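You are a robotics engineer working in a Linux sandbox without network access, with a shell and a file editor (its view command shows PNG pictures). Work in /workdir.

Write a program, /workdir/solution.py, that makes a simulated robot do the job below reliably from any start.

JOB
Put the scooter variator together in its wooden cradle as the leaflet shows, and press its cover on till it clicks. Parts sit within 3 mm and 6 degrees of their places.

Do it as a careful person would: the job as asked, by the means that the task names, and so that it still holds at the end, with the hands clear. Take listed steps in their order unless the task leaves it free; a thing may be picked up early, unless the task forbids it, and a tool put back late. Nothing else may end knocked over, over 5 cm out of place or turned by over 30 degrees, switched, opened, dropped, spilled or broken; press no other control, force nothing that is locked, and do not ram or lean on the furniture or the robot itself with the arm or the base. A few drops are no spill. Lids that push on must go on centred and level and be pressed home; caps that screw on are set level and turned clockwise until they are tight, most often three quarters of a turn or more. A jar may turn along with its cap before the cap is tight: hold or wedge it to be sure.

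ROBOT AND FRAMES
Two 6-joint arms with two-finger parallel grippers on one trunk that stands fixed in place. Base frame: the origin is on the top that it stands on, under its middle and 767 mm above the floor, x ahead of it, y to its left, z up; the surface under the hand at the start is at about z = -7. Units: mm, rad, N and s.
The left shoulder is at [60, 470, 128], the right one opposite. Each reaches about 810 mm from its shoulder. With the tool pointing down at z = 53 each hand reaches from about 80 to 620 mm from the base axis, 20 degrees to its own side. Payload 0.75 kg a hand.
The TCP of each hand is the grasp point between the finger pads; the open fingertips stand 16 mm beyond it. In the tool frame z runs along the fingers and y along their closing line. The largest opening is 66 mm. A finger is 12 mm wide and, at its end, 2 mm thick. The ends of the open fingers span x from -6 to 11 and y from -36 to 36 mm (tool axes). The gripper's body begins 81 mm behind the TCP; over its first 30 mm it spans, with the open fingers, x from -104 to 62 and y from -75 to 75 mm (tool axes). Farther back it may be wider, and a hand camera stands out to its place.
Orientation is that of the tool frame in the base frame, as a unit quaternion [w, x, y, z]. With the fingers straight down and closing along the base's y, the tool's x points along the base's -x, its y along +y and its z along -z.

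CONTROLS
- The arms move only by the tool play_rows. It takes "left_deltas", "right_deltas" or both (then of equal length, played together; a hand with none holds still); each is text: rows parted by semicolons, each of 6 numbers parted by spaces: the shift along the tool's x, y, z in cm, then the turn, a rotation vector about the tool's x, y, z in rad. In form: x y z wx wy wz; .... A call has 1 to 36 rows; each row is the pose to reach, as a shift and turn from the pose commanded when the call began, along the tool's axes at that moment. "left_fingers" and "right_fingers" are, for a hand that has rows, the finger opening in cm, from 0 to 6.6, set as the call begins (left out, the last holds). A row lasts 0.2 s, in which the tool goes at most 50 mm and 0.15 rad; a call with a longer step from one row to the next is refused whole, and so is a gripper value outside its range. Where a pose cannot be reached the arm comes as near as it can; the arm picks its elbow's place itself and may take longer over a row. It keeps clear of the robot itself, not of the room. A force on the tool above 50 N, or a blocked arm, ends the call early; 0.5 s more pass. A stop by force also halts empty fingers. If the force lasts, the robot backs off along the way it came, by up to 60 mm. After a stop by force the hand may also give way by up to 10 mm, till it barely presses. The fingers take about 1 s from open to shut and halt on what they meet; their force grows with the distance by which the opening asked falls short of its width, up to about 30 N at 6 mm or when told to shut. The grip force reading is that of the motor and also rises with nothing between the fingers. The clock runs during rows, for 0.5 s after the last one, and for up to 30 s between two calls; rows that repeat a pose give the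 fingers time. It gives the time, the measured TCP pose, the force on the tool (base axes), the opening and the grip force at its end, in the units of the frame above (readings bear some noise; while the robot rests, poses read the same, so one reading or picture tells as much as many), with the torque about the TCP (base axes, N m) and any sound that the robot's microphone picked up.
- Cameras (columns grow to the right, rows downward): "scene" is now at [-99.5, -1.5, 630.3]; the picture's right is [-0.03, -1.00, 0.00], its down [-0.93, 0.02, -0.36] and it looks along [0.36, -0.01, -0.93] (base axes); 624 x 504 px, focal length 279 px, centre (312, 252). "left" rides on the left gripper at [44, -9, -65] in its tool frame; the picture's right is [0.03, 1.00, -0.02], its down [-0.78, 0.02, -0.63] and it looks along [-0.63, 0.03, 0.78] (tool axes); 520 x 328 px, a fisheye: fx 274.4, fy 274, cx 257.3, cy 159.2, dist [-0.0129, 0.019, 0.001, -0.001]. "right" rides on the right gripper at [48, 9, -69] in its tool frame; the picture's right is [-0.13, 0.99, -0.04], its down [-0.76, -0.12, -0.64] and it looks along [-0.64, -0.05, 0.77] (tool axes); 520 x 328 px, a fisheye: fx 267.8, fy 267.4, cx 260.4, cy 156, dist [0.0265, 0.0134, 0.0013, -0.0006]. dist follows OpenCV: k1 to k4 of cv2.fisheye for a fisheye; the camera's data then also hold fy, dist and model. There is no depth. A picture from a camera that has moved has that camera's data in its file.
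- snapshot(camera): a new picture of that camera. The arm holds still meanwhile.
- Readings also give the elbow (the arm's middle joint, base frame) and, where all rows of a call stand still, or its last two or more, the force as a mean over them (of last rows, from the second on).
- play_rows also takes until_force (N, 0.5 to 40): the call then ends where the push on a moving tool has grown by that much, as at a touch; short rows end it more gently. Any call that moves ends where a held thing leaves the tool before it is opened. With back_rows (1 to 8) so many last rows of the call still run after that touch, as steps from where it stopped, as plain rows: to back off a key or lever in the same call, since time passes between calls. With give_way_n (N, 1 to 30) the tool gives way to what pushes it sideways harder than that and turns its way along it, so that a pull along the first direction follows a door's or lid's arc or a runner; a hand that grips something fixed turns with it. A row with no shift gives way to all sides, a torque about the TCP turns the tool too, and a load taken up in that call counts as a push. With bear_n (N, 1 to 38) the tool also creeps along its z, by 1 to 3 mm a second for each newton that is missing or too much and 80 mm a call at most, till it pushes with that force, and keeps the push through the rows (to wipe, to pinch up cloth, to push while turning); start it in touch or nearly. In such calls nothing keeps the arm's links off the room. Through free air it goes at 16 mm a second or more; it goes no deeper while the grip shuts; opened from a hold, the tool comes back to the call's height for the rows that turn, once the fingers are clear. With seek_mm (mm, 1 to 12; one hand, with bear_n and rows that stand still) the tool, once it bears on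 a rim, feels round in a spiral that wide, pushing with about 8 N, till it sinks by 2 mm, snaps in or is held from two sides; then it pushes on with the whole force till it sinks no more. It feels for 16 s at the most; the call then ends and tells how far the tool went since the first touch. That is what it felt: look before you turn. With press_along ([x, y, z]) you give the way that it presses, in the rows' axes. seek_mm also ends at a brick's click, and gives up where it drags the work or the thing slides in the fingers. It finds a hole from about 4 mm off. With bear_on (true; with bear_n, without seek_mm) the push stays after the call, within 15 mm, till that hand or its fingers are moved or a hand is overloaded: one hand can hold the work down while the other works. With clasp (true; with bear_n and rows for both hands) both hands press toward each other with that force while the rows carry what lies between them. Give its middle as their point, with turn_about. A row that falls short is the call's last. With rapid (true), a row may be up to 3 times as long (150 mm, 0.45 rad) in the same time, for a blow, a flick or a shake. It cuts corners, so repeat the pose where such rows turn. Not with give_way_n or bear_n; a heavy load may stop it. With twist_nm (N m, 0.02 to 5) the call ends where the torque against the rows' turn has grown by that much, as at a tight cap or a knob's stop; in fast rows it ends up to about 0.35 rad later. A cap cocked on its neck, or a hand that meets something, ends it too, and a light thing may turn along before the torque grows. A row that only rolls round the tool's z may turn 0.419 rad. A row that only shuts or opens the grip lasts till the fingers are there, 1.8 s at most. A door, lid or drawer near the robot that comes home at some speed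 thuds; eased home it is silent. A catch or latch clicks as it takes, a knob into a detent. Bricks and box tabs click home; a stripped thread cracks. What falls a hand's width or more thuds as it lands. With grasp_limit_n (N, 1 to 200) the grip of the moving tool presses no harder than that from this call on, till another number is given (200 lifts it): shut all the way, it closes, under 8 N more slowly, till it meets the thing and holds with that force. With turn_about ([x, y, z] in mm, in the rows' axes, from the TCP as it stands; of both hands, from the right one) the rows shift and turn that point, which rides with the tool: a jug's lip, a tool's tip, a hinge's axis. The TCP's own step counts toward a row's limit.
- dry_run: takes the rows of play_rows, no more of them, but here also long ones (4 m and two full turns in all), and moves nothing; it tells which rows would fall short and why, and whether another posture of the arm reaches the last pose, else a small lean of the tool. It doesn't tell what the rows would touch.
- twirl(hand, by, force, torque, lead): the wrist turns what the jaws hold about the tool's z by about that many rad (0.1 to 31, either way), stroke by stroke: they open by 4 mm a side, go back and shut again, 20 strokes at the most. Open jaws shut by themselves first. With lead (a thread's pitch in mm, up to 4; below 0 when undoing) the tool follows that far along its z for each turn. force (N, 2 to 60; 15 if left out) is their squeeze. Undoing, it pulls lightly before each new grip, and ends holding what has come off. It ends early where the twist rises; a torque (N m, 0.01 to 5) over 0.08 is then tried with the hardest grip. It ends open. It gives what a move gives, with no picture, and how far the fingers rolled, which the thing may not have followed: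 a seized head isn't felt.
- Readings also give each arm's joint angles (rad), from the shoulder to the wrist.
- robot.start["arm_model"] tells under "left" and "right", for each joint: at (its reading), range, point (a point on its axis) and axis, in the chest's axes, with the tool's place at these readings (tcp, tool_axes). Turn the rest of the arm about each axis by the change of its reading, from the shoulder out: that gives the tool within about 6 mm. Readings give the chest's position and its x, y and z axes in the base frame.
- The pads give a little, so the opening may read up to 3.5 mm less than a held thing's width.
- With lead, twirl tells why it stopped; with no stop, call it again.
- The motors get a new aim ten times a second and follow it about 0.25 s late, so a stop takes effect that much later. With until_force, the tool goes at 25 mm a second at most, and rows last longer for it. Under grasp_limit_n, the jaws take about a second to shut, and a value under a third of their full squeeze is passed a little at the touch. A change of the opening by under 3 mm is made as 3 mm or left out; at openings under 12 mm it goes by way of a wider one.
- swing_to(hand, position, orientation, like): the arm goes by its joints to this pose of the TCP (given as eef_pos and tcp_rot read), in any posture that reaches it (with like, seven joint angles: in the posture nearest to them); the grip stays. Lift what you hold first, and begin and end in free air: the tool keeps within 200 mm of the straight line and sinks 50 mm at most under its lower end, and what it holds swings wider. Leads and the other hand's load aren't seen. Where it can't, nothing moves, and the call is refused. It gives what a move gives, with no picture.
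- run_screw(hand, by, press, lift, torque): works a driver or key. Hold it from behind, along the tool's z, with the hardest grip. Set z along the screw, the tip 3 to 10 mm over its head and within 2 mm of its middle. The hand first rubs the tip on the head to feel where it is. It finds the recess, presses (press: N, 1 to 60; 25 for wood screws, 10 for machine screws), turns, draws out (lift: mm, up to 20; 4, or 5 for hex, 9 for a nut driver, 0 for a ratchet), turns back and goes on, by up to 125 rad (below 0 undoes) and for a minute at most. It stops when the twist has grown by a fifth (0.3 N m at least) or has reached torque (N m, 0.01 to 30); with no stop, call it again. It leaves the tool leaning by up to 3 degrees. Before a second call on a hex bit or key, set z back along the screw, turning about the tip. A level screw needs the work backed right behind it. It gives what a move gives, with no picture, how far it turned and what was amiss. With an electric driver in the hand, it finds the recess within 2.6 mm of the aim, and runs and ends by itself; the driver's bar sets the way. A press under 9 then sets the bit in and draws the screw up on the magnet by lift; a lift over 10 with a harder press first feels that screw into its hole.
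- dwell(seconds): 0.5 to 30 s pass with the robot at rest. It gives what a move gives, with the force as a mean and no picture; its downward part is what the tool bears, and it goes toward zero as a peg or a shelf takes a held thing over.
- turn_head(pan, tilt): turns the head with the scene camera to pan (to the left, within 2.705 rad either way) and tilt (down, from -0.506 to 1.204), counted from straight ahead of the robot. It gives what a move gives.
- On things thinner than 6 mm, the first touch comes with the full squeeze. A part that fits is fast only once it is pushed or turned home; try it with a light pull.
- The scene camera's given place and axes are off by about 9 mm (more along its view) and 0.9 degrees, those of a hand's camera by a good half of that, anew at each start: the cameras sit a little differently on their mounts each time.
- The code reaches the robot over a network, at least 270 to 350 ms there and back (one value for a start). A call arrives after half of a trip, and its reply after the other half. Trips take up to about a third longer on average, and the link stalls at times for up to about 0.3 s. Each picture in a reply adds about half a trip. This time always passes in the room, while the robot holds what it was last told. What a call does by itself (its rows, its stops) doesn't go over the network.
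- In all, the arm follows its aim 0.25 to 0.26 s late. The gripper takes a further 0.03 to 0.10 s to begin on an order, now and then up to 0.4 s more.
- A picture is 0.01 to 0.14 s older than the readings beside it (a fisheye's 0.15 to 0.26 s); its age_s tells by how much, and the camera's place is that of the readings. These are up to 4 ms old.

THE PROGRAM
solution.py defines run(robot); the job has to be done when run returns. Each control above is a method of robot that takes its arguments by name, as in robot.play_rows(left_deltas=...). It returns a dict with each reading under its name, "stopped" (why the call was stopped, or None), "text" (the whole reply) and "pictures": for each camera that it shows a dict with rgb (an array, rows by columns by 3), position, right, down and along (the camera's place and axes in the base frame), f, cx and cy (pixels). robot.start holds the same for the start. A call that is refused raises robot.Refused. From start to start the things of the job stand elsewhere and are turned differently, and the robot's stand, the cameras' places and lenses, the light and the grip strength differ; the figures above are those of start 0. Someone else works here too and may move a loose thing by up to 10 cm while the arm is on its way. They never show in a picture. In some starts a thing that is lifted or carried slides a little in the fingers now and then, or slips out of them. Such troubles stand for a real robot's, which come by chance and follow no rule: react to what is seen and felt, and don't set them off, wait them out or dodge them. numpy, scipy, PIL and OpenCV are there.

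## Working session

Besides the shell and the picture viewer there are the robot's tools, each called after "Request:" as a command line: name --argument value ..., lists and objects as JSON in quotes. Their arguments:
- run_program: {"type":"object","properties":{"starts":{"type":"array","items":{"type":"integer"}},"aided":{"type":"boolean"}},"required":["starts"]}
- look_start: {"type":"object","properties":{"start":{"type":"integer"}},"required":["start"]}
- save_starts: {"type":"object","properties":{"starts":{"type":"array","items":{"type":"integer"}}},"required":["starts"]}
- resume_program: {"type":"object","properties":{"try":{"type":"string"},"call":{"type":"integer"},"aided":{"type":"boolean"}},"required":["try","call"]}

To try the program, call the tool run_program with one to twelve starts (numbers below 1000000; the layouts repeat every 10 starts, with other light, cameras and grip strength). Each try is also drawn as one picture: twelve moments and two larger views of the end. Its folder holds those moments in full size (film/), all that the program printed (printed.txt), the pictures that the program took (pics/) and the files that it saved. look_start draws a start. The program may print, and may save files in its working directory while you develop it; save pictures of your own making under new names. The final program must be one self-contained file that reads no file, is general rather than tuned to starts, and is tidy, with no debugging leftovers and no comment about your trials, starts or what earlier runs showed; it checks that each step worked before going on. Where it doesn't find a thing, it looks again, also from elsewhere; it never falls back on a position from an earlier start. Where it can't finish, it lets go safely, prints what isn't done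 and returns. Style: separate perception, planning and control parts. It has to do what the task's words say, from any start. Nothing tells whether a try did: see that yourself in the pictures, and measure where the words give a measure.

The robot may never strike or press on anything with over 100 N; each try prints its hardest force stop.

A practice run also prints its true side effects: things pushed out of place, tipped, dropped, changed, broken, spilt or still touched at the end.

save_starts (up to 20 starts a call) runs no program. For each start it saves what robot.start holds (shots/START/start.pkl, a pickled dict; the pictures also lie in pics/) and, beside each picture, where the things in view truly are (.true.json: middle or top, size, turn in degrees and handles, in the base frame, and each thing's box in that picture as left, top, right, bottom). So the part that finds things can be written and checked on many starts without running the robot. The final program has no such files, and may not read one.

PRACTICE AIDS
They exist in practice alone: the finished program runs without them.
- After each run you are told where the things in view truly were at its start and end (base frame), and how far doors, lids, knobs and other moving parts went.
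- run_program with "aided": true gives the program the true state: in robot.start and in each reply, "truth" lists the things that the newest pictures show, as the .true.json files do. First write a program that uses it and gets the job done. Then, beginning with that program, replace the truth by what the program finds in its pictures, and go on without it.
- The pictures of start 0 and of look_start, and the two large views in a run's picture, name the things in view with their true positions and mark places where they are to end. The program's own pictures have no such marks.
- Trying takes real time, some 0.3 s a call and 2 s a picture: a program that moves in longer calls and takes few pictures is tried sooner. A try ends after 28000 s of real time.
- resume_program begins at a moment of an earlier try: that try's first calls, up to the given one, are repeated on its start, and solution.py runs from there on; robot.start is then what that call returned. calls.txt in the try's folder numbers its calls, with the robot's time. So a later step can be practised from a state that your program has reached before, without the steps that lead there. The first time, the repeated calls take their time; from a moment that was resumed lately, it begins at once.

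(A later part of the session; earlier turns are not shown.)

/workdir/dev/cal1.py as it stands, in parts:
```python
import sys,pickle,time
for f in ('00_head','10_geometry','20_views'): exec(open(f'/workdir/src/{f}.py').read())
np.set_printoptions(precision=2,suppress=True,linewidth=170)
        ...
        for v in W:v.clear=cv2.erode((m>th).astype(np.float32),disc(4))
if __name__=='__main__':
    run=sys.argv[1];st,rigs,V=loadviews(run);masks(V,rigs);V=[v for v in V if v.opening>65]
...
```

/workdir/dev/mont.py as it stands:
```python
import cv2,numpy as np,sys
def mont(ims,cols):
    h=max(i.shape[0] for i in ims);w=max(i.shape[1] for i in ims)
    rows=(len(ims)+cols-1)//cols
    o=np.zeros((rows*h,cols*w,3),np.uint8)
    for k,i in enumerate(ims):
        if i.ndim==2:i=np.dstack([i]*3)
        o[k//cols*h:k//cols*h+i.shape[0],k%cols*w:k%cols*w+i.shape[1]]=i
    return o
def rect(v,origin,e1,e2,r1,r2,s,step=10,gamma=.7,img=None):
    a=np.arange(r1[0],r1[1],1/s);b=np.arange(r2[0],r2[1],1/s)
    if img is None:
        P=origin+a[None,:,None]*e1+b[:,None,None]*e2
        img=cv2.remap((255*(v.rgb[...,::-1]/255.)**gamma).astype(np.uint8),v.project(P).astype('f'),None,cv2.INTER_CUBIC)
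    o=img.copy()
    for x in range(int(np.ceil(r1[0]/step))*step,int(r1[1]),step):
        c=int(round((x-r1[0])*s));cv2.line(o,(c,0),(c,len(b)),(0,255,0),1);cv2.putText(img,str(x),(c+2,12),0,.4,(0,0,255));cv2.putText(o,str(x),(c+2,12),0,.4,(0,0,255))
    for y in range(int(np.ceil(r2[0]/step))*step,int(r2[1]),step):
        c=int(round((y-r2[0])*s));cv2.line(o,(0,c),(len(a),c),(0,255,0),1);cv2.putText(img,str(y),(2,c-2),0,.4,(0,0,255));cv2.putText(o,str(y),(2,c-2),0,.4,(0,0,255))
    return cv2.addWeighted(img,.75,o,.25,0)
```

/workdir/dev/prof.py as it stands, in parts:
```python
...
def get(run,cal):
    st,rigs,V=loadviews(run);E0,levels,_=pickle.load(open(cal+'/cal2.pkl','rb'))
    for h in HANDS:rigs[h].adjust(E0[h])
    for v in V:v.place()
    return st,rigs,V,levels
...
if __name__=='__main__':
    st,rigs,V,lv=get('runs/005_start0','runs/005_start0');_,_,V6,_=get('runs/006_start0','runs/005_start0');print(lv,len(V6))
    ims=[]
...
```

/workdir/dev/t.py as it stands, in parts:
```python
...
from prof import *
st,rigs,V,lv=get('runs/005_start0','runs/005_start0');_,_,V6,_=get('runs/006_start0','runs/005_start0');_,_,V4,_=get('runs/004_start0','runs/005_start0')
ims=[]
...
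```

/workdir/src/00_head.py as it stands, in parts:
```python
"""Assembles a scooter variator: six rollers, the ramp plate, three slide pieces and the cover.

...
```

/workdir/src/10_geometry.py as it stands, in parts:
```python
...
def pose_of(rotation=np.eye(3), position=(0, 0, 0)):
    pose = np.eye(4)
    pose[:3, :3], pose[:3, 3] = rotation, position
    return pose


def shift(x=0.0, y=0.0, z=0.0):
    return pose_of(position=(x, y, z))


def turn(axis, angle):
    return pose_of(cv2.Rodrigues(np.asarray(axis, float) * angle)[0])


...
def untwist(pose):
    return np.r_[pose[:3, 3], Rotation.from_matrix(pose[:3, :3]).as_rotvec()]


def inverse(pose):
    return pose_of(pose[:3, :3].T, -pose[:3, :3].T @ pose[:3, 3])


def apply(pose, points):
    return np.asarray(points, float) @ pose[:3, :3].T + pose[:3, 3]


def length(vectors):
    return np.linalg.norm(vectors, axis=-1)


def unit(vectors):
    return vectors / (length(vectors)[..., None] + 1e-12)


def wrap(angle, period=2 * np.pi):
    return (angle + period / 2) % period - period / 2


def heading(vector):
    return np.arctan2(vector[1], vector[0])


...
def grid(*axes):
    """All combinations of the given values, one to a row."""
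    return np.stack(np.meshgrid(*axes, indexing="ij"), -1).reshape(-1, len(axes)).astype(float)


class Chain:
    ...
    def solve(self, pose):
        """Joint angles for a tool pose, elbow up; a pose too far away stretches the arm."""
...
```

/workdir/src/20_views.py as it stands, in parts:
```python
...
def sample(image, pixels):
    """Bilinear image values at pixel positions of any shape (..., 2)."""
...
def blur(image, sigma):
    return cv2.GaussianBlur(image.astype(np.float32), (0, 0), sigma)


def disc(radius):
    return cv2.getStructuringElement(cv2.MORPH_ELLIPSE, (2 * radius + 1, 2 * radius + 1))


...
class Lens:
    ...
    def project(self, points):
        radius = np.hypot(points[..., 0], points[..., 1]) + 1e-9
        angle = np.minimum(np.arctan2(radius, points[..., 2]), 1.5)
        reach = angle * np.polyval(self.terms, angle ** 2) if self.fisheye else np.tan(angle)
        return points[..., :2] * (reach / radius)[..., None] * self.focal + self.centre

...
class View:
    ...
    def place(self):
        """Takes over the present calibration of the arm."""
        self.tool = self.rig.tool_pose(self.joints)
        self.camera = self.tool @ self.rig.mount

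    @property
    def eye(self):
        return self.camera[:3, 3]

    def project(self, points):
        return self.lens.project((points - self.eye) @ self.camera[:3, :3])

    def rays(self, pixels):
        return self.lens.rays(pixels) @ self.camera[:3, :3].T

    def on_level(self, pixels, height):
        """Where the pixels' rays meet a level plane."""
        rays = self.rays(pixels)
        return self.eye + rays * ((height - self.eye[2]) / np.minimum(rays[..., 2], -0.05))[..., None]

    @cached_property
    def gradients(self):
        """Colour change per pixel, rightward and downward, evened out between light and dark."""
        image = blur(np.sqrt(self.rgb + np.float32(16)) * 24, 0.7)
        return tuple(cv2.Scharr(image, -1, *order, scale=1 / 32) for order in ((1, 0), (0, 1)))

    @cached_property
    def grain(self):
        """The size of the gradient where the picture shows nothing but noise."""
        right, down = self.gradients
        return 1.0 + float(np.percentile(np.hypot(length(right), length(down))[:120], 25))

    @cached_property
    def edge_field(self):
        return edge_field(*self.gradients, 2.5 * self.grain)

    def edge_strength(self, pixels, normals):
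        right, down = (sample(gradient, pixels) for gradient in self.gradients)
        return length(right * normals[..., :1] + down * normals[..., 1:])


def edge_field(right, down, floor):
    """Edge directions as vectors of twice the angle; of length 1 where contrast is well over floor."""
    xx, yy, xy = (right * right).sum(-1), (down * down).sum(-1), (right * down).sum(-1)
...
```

View /workdir/view/m0.png

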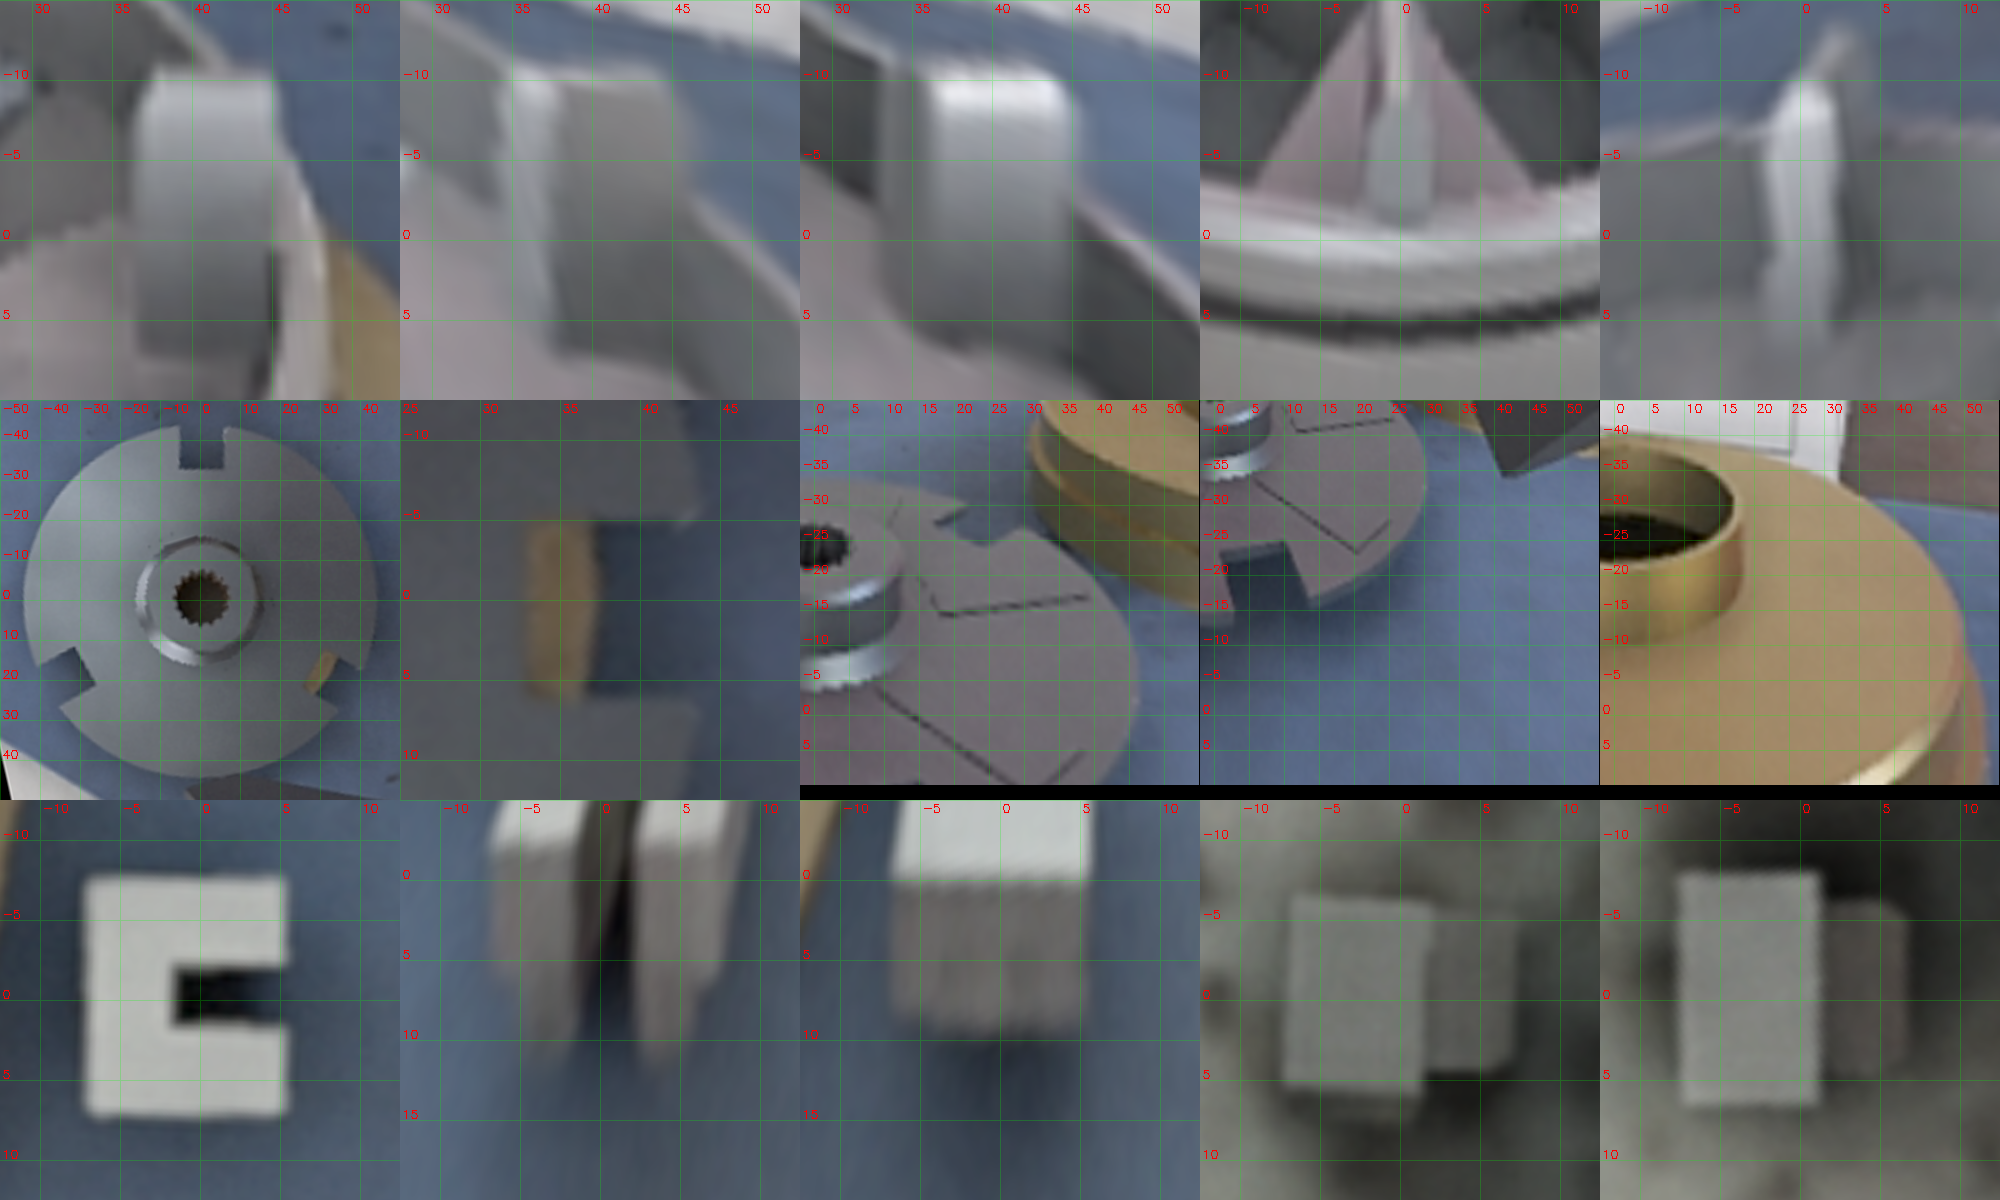

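```bash
cd /workdir && export OMP_NUM_THREADS=1 OPENBLAS_NUM_THREADS=1; cat > src/15_shapes.py <<'E'
# ======================================================================================
# Models of the parts and the hand
#
# Edges are arrays with a point and its tangent in each row. The sizes are nominal: one
# scale factor, measured on the pulley, applies to all parts.
# ======================================================================================

SKIN = 0.2      # solids are this much smaller than their edges, so as not to hide them


def lines(*corners, spacing=0.8):
    """Edge samples along a chain of straight lines."""
    rows = []
    for a, b in itertools.pairwise(np.array(corners, float)):
        count = max(1, round(length(b - a) / spacing))
        rows += [np.r_[a + (b - a) * (k + 1) / (count + 1), unit(b - a)] for k in range(count)]
    return np.array(rows)


def ring(radius, z, count, start=0.0, end=2 * np.pi):
    """Edge samples along an arc about the z axis."""
    angles = start + (np.arange(count) + 0.5) / count * (end - start)
    cos, sin, flat = np.cos(angles), np.sin(angles), np.zeros(count)
    return np.c_[radius * cos, radius * sin, flat + z, -sin, cos, flat]


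def flanks(eye, radius, bottom, top):
    """The two outlines of a cylinder about the z axis, as seen from eye."""
    spread = np.arccos(min(1.0, radius / (length(eye[:2]) + 1e-9)))
    edge = lines((radius, 0, bottom), (radius, 0, top))
    return np.vstack([turned(edge, turn(Z, heading(eye) + side * spread)) for side in (1, -1)])


def turned(edges, pose):
    return apply(pose, edges.reshape(-1, 3)).reshape(-1, 6)


def around(edges, count):
    return np.vstack([turned(edges, turn(Z, 2 * np.pi * k / count)) for k in range(count)])


def mirrored(*edges):
    return np.vstack([*edges, np.vstack(edges) * (1, -1, 1, 1, -1, 1)])


def sector(points, count):
    """Radius, then x and |y| within the nearest of count equal sectors, then z."""
    radius = np.hypot(points[..., 0], points[..., 1])
    angle = wrap(np.arctan2(points[..., 1], points[..., 0]), 2 * np.pi / count)
    return radius, radius * np.cos(angle), np.abs(radius * np.sin(angle)), points[..., 2]


def within(values, low, high):
    return (values > low + SKIN) & (values < high - SKIN)


class Pulley:
    """Origin on the top of the hub, x toward one of the three guide ribs."""
    name = "pulley"
    bore, hub, rim_inner, rim_outer, rim_top = 9.8, 15.8, 45.2, 47.6, 2.2
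    wedge_top, channel = -7.3, 8.0
    rib_inner, rib_outer, rib_half, rib_top, rib_ridge = 36.5, 45.0, 1.7, 10.2, 0.6
    seal, seal_z = 47.4, -0.4
    cradle_inner, cradle_outer, cradle_top = 51.2, 61.0, -16.8
    height = 30.5

    def edges(self):
        wedge = turned(mirrored(lines((18, self.channel, self.wedge_top),
                                      (42, self.channel, self.wedge_top), spacing=2)), turn(Z, 30 * DEG))
        rib = mirrored(lines((self.rib_inner, self.rib_half, -6), (self.rib_inner, self.rib_half, 7.5)),
                       lines((self.rib_outer, self.rib_half, 3), (self.rib_outer, self.rib_half, 7.5)),
                       lines((37.5, self.rib_ridge, self.rib_top), (44, self.rib_ridge, self.rib_top)))
        return np.vstack([ring(self.bore, 0, 48), ring(self.hub, 0, 60), around(wedge, 6), around(rib, 3),
                          ring(self.rim_inner, self.rim_top, 96), ring(self.rim_outer, self.rim_top, 96),
                          ring(self.cradle_inner, self.cradle_top, 96)])

    def outlines(self, eye):
        return flanks(eye, self.hub, -6, 0)

    def contains(self, points):
        r, x, y, z = sector(points, 3)
        across = sector(apply(turn(Z, 30 * DEG), points), 6)[2]
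        return (within(r, self.bore, self.hub) & (z < -SKIN)
                | within(r, self.rim_inner, self.rim_outer) & (z < self.rim_top - SKIN)
                | within(x, self.rib_inner, self.rib_outer) & (y < self.rib_half - SKIN) & (z < 8.5)
                | (r < self.rim_inner) & (across > self.channel) & (z < self.wedge_top - SKIN)
                | within(r, self.rim_inner, self.cradle_outer) & (z < self.cradle_top - SKIN))


class Roller:
    """Origin in the middle, y along the axis."""
    name = "roller"
    radius, half, bevel, core = 8.5, 6.6, 0.8, 6.0
    to_axis = turn(X, -90 * DEG)

    def edges(self):
        face = np.vstack([ring(self.radius - self.bevel / 2, self.half - self.bevel / 2, 48),
                          ring(self.core, self.half, 24)])
        return mirrored(turned(face, self.to_axis))

    def outlines(self, eye):
        return turned(flanks(apply(inverse(self.to_axis), eye), self.radius, -5.5, 5.5), self.to_axis)

    def contains(self, points):
        radial = np.hypot(points[..., 0], points[..., 2]) - self.radius
        axial = np.abs(points[..., 1]) - self.half
        return (radial < -SKIN) & (axial < -SKIN) & (radial + axial < -self.bevel - SKIN)


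class Plate:
    """Origin in the middle of the underside, x toward one of the three notches."""
    name = "ramp plate"
    radius, thickness, notch_floor, notch_half = 44.3, 2.4, 32.8, 5.6
    bore, hub, hub_shoulder, hub_face, height, fillet = 6.2, 13.0, 10.0, 11.8, 11.3, 16.0

    def edges(self):
        gap, top = np.arcsin(self.notch_half / self.radius), self.thickness
        notch = mirrored(lines((self.notch_floor, 0, top), (self.notch_floor, self.notch_half, top),
                               (self.radius - 0.5, self.notch_half, top), spacing=0.6))
        rim = [ring(self.radius, z, 36, gap, 120 * DEG - gap) for z in (0, top)]
        return np.vstack([around(np.vstack([notch, *rim]), 3), ring(self.bore, self.height, 36),
                          ring(self.hub_face, self.height, 30), ring(self.fillet, top, 30)])

    def outlines(self, eye):
        return flanks(eye, self.hub, 5, self.hub_shoulder)

    def contains(self, points):
        r, x, y, z = sector(points, 3)
        notch = (x > self.notch_floor - SKIN) & (y < self.notch_half + SKIN)
        return ((r < self.radius - SKIN) & within(z, 0, self.thickness) & ~notch
                | (r < self.hub - SKIN) & within(z, 0, self.height))


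class Slide:
    """A U-shaped head on a narrower stem. Origin in the middle, z to the head, x out of the slot."""
    name = "slide piece"
    half_x, half_y, half_z = 6.1, 7.2, 7.2
    shoulder, stem_back, stem_half, slot_floor, slot_half, bevel = -1.5, -3.9, 5.45, -0.9, 1.85, 0.5

    def edges(self):
        x, y, z, slot = self.half_x, self.half_y, self.half_z, self.slot_half
        neck, back, stem, bevel = self.shoulder, self.stem_back, self.stem_half, self.bevel
        posts = [(-x, y, neck, z), (x, y, neck, z), (x, slot, 1 - z, z),
                 (back, stem, 1 - z, neck), (x, stem, 1 - z, neck)]
        return mirrored(
            lines((-x, 0, z), (-x, y, z), (x, y, z), (x, slot, z),
                  (self.slot_floor, slot, z), (self.slot_floor, 0, z)),
            lines((-x, 0, neck), (-x, y, neck), (x, y, neck), (x, stem, neck),
                  (back, stem, neck), (back, 0, neck)),
            lines((back + bevel, 0, -z), (back + bevel, stem - bevel, -z), (x, stem - bevel, -z),
                  (x, slot, -z), (self.slot_floor, slot, -z), (self.slot_floor, 0, -z)),
            *[lines((a, b, low), (a, b, high)) for a, b, low, high in posts])

    def outlines(self, eye):
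        return np.zeros((0, 6))

    def contains(self, points):
        x, y, z = points[..., 0], np.abs(points[..., 1]), points[..., 2]
        head = (x > SKIN - self.half_x) & (y < self.half_y - SKIN) & (z > self.shoulder + SKIN)
        stem = (x > self.stem_back + self.bevel) & (y < self.stem_half - self.bevel)
        slot = (x > self.slot_floor - SKIN) & (y < self.slot_half + SKIN)
        return (head | stem) & ~slot & (x < self.half_x - SKIN) & within(z, -self.half_z, self.half_z)


class Cover:
    """Origin in the middle of the skirt's lower edge."""
    name = "cover"
    neck_inner, neck, height, roof, roof_radius = 16.8, 17.7, 28.4, 18.0, 45.6
    wall, wall_top, skirt, skirt_top, radius = 47.0, 16.8, 49.3, 8.8, 50.0

    def edges(self):
        return np.vstack([ring(self.neck_inner, self.height, 60), ring(self.neck, self.roof, 40),
                          ring(self.roof_radius, self.roof, 90), ring(self.skirt, self.skirt_top, 60),
                          ring(self.radius, 0, 90)])

    def outlines(self, eye):
        return flanks(eye, self.neck, self.roof + 1, self.height - 1)

    def contains(self, points):
        r, z = np.hypot(points[..., 0], points[..., 2]), points[..., 2]
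        return ((r < self.neck - SKIN) & within(z, 0, self.height)
                | (r < self.wall - SKIN) & within(z, 0, self.roof)
                | (r < self.skirt - SKIN) & within(z, 0, self.skirt_top))


class Fingers:
    """Two wedges that meet at their tips, in the tool frame."""
    tip, back, front, end = 16.5, -2.0, 8.5, 1.5
    back_slope, front_slope, inner_slope, outer_slope, gap = 0.41, 0.27, 0.135, 0.5, 0.0

    def __init__(self, opening):
        self.opening = opening

    def section(self, depth):
        """The corners of the finger on the +y side, this far behind its tip."""
        bulge = np.interp(depth, (0, 55, 62, 70, 80), (0, 0, 4, 5, 1))
        back, front = self.back - self.back_slope * depth, self.front + self.front_slope * depth + bulge
        inner = self.opening / 2 + self.gap + self.inner_slope * depth
        outer = self.opening / 2 + self.gap + min(self.end + self.outer_slope * depth, 31)
        return np.array([(x, y, self.tip - depth) for x, y in
                         ((back, inner), (front, inner), (front, outer), (back, outer))])

    def edges(self):
        tip, middle, root = self.section(0), self.section(30), self.section(60)
        return mirrored(lines(root[0], tip[0], spacing=2), lines(tip[0], tip[1], tip[2], spacing=0.5),
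                        lines(tip[2], middle[2], spacing=1))

    def outlines(self, eye):
        return np.zeros((0, 6))

    def contains(self, points):
        return np.zeros(points.shape[:-1], bool)


PULLEY, ROLLER, PLATE, SLIDE, COVER = Pulley(), Roller(), Plate(), Slide(), Cover()


@dataclass(eq=False)
class Thing:
    """A shape at a pose; match tells how well its edges were borne out, from 0 to 1."""
    shape: object
    pose: np.ndarray
    scale: float = 1.0
    match: float = 0.0
    evidence: float = 0.0

    @property
    def position(self):
        return self.pose[:3, 3]

    def at(self, pose):
        return Thing(self.shape, pose, self.scale)

    def to_base(self, points):
        return apply(self.pose, np.asarray(points, float) * self.scale)

    def to_own(self, points):
        return apply(inverse(self.pose), points) / self.scale

    def contains(self, points):
        return self.shape.contains(self.to_own(points))


E
python3 - <<'E'
s=open('/workdir/src/20_views.py').read()
s=s.replace('''    def edge_strength(self, pixels, normals):
        right, down = (sample(gradient, pixels) for gradient in self.gradients)
        return length(right * normals[..., :1] + down * normals[..., 1:])
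''','''    @cached_property
    def clear(self):
        """1 where the picture shows the room, 0 on the fingers and along the border."""
        mask = np.zeros(self.rgb.shape[:2], np.float32)
        mask[1:-1, 1:-1] = 1
        if self.rig:
            sections = np.array([Fingers(self.opening).section(depth) for depth in range(0, 96, 5)])
            for side in (1, -1):
                pixels = np.round(self.project(apply(self.tool, sections * (1, side, 1)))).astype(np.int32)
                for pair in itertools.pairwise(pixels):
                    cv2.fillConvexPoly(mask, cv2.convexHull(np.vstack(pair)), 0)
        return cv2.erode(mask, disc(2))

    def shows(self, points):
        return sample(self.clear, self.project(np.asarray(points, float))) > 0.99

    def edge_strength(self, pixels, normals):
        """How much more the colour changes along the given directions than across them."""
        right, down = (sample(gradient, pixels) for gradient in self.gradients)
        cos, sin = normals[..., :1], normals[..., 1:]
        excess = (right * cos + down * sin) ** 2 - (down * cos - right * sin) ** 2
        return np.sqrt(np.maximum(excess.sum(-1), 0))
''')
s=s.replace('''        self.camera = self.tool @ self.rig.mount
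''','''        self.camera = self.tool @ self.rig.mount
        vars(self).pop("clear", None)
''')
open('/workdir/src/20_views.py','w').write(s)
E
cat > src/25_fit.py <<'E'
# ======================================================================================
# Perception: fitting edge models
# ======================================================================================

SIGHT_STEPS = np.r_[0.5, np.arange(1, 12), np.arange(12, 48, 1.6)]


def visible_edges(thing, view, blockers=()):
    """Points, pixels, picture normals and pixels per mm of the edge samples that a view shows."""
    edges = np.vstack([thing.shape.edges(), thing.shape.outlines(thing.to_own(view.eye))])
    edges = edges[view.shows(thing.to_base(edges[:, :3]))]
    points = thing.to_base(edges[:, :3])
    sight = points[:, None] + unit(view.eye - points)[:, None] * SIGHT_STEPS[:, None]
    free = ~np.any([body.contains(sight).any(1) for body in (thing, *blockers)], axis=0)
    points, tangents = points[free], edges[free, 3:] @ thing.pose[:3, :3].T
    pixels = view.project(points)
    along = view.project(points + 0.5 * tangents) - view.project(points - 0.5 * tangents)
    return points, pixels, unit(along)[:, ::-1] * (1, -1), length(along)


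def doubled(normals):
    return np.c_[normals[:, 0] ** 2 - normals[:, 1] ** 2, 2 * normals[:, 0] * normals[:, 1]]


def nearest_edges(view, pixels, normals, reach):
    """For each sample, how far along its normal the picture's edge lies, and how sure that is."""
    offsets = np.arange(-reach - 0.5, reach + 0.6, 0.5)
    profile = view.edge_strength(pixels[:, None] + normals[:, None] * offsets[:, None], normals[:, None])
    before, here, after = profile[:, :-2], profile[:, 1:-1], profile[:, 2:]
    appeal = np.sqrt(here) * ((here > before) & (here >= after)) * np.exp(-(offsets[1:-1] / reach) ** 2)
    best = np.arange(len(pixels)), appeal.argmax(1)
    before, here, after = before[best], here[best], after[best]
    between = 0.25 * (after - before) / np.maximum(2 * here - before - after, 1e-6)
    sureness = (appeal[best] > 0) * here ** 2 / (here ** 2 + (3 * view.grain) ** 2)
    return offsets[1:-1][best[1]] + np.clip(between, -0.25, 0.25), sureness


def assess(thing, views, blockers=()):
    """Sets the share of the thing's edges that the views bear out, and the evidence for it."""
    agreed = total = 0.0
    for view in views:
        _, pixels, normals, lengths = visible_edges(thing, view, blockers)
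        agreed += (sample(view.edge_field, pixels) * doubled(normals)).sum(1) @ lengths
        total += lengths.sum()
    thing.match, thing.evidence = agreed / max(total, 25.0), agreed - 0.3 * total
    return thing


def fit(guess, views, freedom, reaches=(4, 3, 2, 1.5, 1.5), blockers=(), axes=np.eye(3), prior=None):
    """Moves a thing until its edges lie on those of the views.

    freedom gives the likely departure from prior (by default the guess): three shifts and
    three turns along axes, and optionally the scale.
    """
    freedom = np.r_[freedom, 0.0][:7]
    prior, thing = prior or guess, guess.at(guess.pose)
    for reach in reaches:
        rows, misses, weights = [], [], []
        for view in views:
            points, pixels, normals, _ = visible_edges(thing, view, blockers)
            miss, sureness = nearest_edges(view, pixels, normals, reach)
            pull = np.stack([((view.project(points + 0.1 * e) - pixels) * normals).sum(1) * 10
                             for e in np.eye(3)], 1)
            lever = points - thing.position
            rows.append(np.c_[pull @ axes, np.cross(lever, pull) @ axes, (pull * lever).sum(1)])
            misses.append(miss)
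            weights.append(sureness)
        rows, misses, weights = np.vstack(rows) * freedom, np.hstack(misses), np.hstack(weights)
        gone = np.r_[(thing.position - prior.position) @ axes,
                     untwist(thing.pose @ inverse(prior.pose))[3:] @ axes, thing.scale / prior.scale - 1]
        gone, step = gone / np.where(freedom > 0, freedom, np.inf), np.zeros(7)
        for tolerance in (reach, reach / 2, reach / 3):
            weighted = rows.T * (weights / (1 + ((misses - rows @ step) / tolerance) ** 2))
            step = np.linalg.solve(weighted @ rows + np.eye(7), weighted @ misses - gone)
        step = step * freedom
        rotation = turn(axes @ step[3:6], 1.0)[:3, :3] @ thing.pose[:3, :3]
        thing = Thing(thing.shape, pose_of(rotation, thing.position + axes @ step[:3]),
                      thing.scale * (1 + step[6]))
    return assess(thing, views, blockers)


def sweep(guesses, views, offsets, softness=1.0, blockers=()):
    """Tries each guess at each offset; returns the guesses at their best offsets, best first."""
    fields = [blur(view.edge_field, softness) for view in views]
    found = []
    for guess in guesses:
        votes = np.zeros(len(offsets))
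        for view, soft in zip(views, fields):
            points, _, normals, lengths = (part[::2] for part in visible_edges(guess, view, blockers))
            moved = sample(soft, view.project(points + offsets[:, None]))
            votes += ((moved * doubled(normals)).sum(-1) - 0.2) @ lengths
        found.append(guess.at(shift(*offsets[votes.argmax()]) @ guess.pose))
        found[-1].evidence = votes.max()
    return sorted(found, key=lambda thing: -thing.evidence)


def level_offsets(radius, step):
    steps = np.arange(-np.floor(radius / step), np.floor(radius / step) + 1) * step
    offsets = grid(steps, steps, [0])
    return offsets[length(offsets) <= radius + 0.01]


E
sed -i "s/('00_head','10_geometry','20_views')/('00_head','10_geometry','15_shapes','20_views','25_fit')/" dev/cal1.py
cat >> dev/mont.py <<'E'
def crop(v,centre,half,size,pts=(),gamma=.75,text=None):
    u=v.project(np.asarray(centre,float));s=size/(2*half*v.lens.focal[0]/np.linalg.norm(v.eye-centre))
    M=np.array([[-s,0,size/2+s*u[0]],[0,-s,size/2+s*u[1]]])
    im=cv2.warpAffine((255*(v.rgb[...,::-1]/255.)**gamma).astype(np.uint8),M,(size,size),flags=cv2.INTER_CUBIC)
    for P,col in zip(pts,[(0,0,255),(0,255,0),(255,255,0),(255,0,255)]*5):
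        for p in P: q=M@[p[0],p[1],1];cv2.circle(im,(int(q[0]*16),int(q[1]*16)),12,col,-1,cv2.LINE_AA,4)
    if text: cv2.putText(im,text,(3,13),0,.45,(0,0,0),3);cv2.putText(im,text,(3,13),0,.45,(0,255,255),1)
    return im
E
cat > dev/dims.py <<'E'
import sys;sys.path.insert(0,'dev')
from prof import *
def tune(shape,names,cases,free,reaches=(2,1.5,1.5,1,1)):
    # cases: list of [thing,views]
    for reach in reaches:
        A=[];b=[];W=[];pose=[]
        for ci,c in enumerate(cases):
            c[0]=t=fit(c[0],c[1],free,(reach,reach));sh=t.shape
            for v in c[1]:
                def allp(): return t.to_base(np.vstack([sh.edges(),sh.outlines(t.to_own(v.eye))])[:,:3])
                P0=allp();pts,px,n,_=visible_edges(t,v)
                if len(pts)==0: continue
                idx=np.argmin(length(pts[:,None]-P0),1);m,s=nearest_edges(v,px,n,reach);cols=[]
                for nm in names:
                    o=getattr(shape,nm);setattr(shape,nm,o+1e-4);P1=allp();setattr(shape,nm,o)
                    cols.append(((v.project(P1[idx])-px)*n).sum(1)/1e-4 if len(P1)==len(P0) else 0*m)
                pull=np.stack([((v.project(pts+.1*e)-px)*n).sum(1)*10 for e in np.eye(3)],1);lv=pts-t.position
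                B=np.zeros((len(m),7*len(cases)));B[:,7*ci:7*ci+7]=np.c_[pull,np.cross(lv,pull),(pull*lv).sum(1)]*np.r_[free,0][:7]
                A.append(np.c_[np.array(cols).T,B]);b.append(m);W.append(s/(1+(m/reach*2)**2))
        A=np.vstack(A);b=np.hstack(b);W=np.hstack(W);d=np.linalg.solve(A.T*W@A+np.eye(A.shape[1]),A.T*W@b)
        for nm,dd in zip(names,d): setattr(shape,nm,getattr(shape,nm)+dd)
    k=len(names)
    print(', '.join('%s=%.3f(%.2f)'%(nm,getattr(shape,nm),(W*A[:,i]**2).sum()/((A[:,i]**2).sum()+1e-9)) for i,nm in enumerate(names)))
    for t,_ in cases[:8]: print('   ',t.position,untwist(t.pose)[3:]/DEG,round(t.scale,4),round(t.match,2))
def show(t,v,half,size=400): return crop(v,t.position,half,size,[visible_edges(t,v)[1]])
if __name__=='__main__':
    st,rigs,V,lv=get('runs/005_start0','runs/005_start0');_,_,V6,_=get('runs/006_start0','runs/005_start0');_,_,V4,_=get('runs/004_start0','runs/005_start0')
    L=[v for v in V4 if v.rig.hand=='left'];F=(2,2,2,.01,.01,.05);ims=[]
    t=Thing(PULLEY,shift(300.15,24.84,33.85)@turn(Z,59*DEG));c=[[t,V[57:70]],[t,V[:14]]]
    tune(Pulley,'bore hub rim_inner rim_outer rim_top wedge_top channel rib_inner rib_outer rib_half rib_top rib_ridge cradle_inner cradle_top'.split(),c,F);ims+=[show(c[0][0],V[k],56) for k in (59,68)]
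    c=[[Thing(PLATE,shift(249.03,-103.39,12.9)@turn(Z,88.5*DEG)),V6[14:22]]]
    tune(Plate,'radius thickness notch_floor notch_half bore hub hub_face height fillet'.split(),c,F);ims+=[show(c[0][0],V6[k],50) for k in (15,20)]
    c=[[Thing(COVER,shift(332.39,-178.64,2.7)),V6[22:]]]
    tune(Cover,'neck_inner neck height roof roof_radius skirt skirt_top radius'.split(),c,F);ims+=[show(c[0][0],V6[k],60) for k in (23,28)]
    c=[[Thing(SLIDE,shift(326.4,175.8,10.6)@turn(Z,-12*DEG)),L[:6]],[Thing(SLIDE,shift(170,89,-1.5)@turn(Z,28*DEG)@turn(Y,-90*DEG)@turn(Z,np.pi)),L[6:11]]]
    tune(Slide,'half_x half_y half_z shoulder stem_back stem_half slot_floor slot_half bevel'.split(),c,F);ims+=[show(c[0][0],L[k],16) for k in (2,4)]+[show(c[1][0],L[k],16) for k in (7,9)]
    c=[[Thing(ROLLER,shift(246,170,12)@turn(Z,-1*DEG)),L[11:13]],[Thing(ROLLER,shift(302,139,12)@turn(Z,-1*DEG)),L[:5]]]
    tune(Roller,'radius half bevel core'.split(),c,F);ims+=[show(c[0][0],L[k],16) for k in (11,12)]
    cv2.imwrite('view/m0.png',mont(ims,4))
E
python3 dev/dims.py
```

```text
bore=9.670(0.63), hub=15.805(0.60), rim_inner=45.156(0.55), rim_outer=47.732(0.54), rim_top=2.131(0.57), wedge_top=-6.782(0.51), channel=8.688(0.50), rib_inner=36.629(0.41), rib_outer=45.202(0.27), rib_half=1.916(0.38), rib_top=9.476(0.39), rib_ridge=0.964(0.37), cradle_inner=51.282(0.60), cradle_top=-17.262(0.54)
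    [300.17  24.79  33.89] [ 0.29  0.31 59.27] 1.0 0.8
    [300.02  24.64  34.41] [ 0.06  0.04 59.28] 1.0 0.78
radius=44.315(0.56), thickness=1.556(0.58), notch_floor=33.041(0.67), notch_half=5.659(0.62), bore=6.159(0.64), hub=13.088(0.36), hub_face=12.325(0.41), height=11.124(0.50), fillet=16.197(0.44)
    [ 249.1  -103.23   13.1 ] [ 0.3   0.24 88.61] 1.0 0.77
neck_inner=16.756(0.71), neck=18.041(0.27), height=28.839(0.78), roof=19.387(0.51), roof_radius=45.577(0.52), skirt=49.190(0.59), skirt_top=9.211(0.54), radius=49.524(0.62)
    [ 332.24 -178.61    2.26] [-0.01  0.41  0.05] 1.0 0.78
half_x=6.201(0.51), half_y=7.384(0.46), half_z=7.240(0.45), shoulder=-1.512(0.53), stem_back=-4.401(0.56), stem_half=5.660(0.40), slot_floor=-1.063(0.40), slot_half=1.936(0.46), bevel=1.123(0.51)
    [326.15 175.95  10.95] [  0.16   1.42 -12.43] 1.0 0.81
    [170.21  89.46  -2.06] [ 113.92   27.58 -109.81] 1.0 0.64
radius=8.688(0.54), half=6.874(0.43), bevel=0.532(0.51), core=6.206(0.23)
    [245.19 169.8   12.51] [ 0.32 -0.01 -1.32] 1.0 0.89
    [301.62 138.95  12.6 ] [-1.67  0.06 -4.16] 1.0 0.74
```

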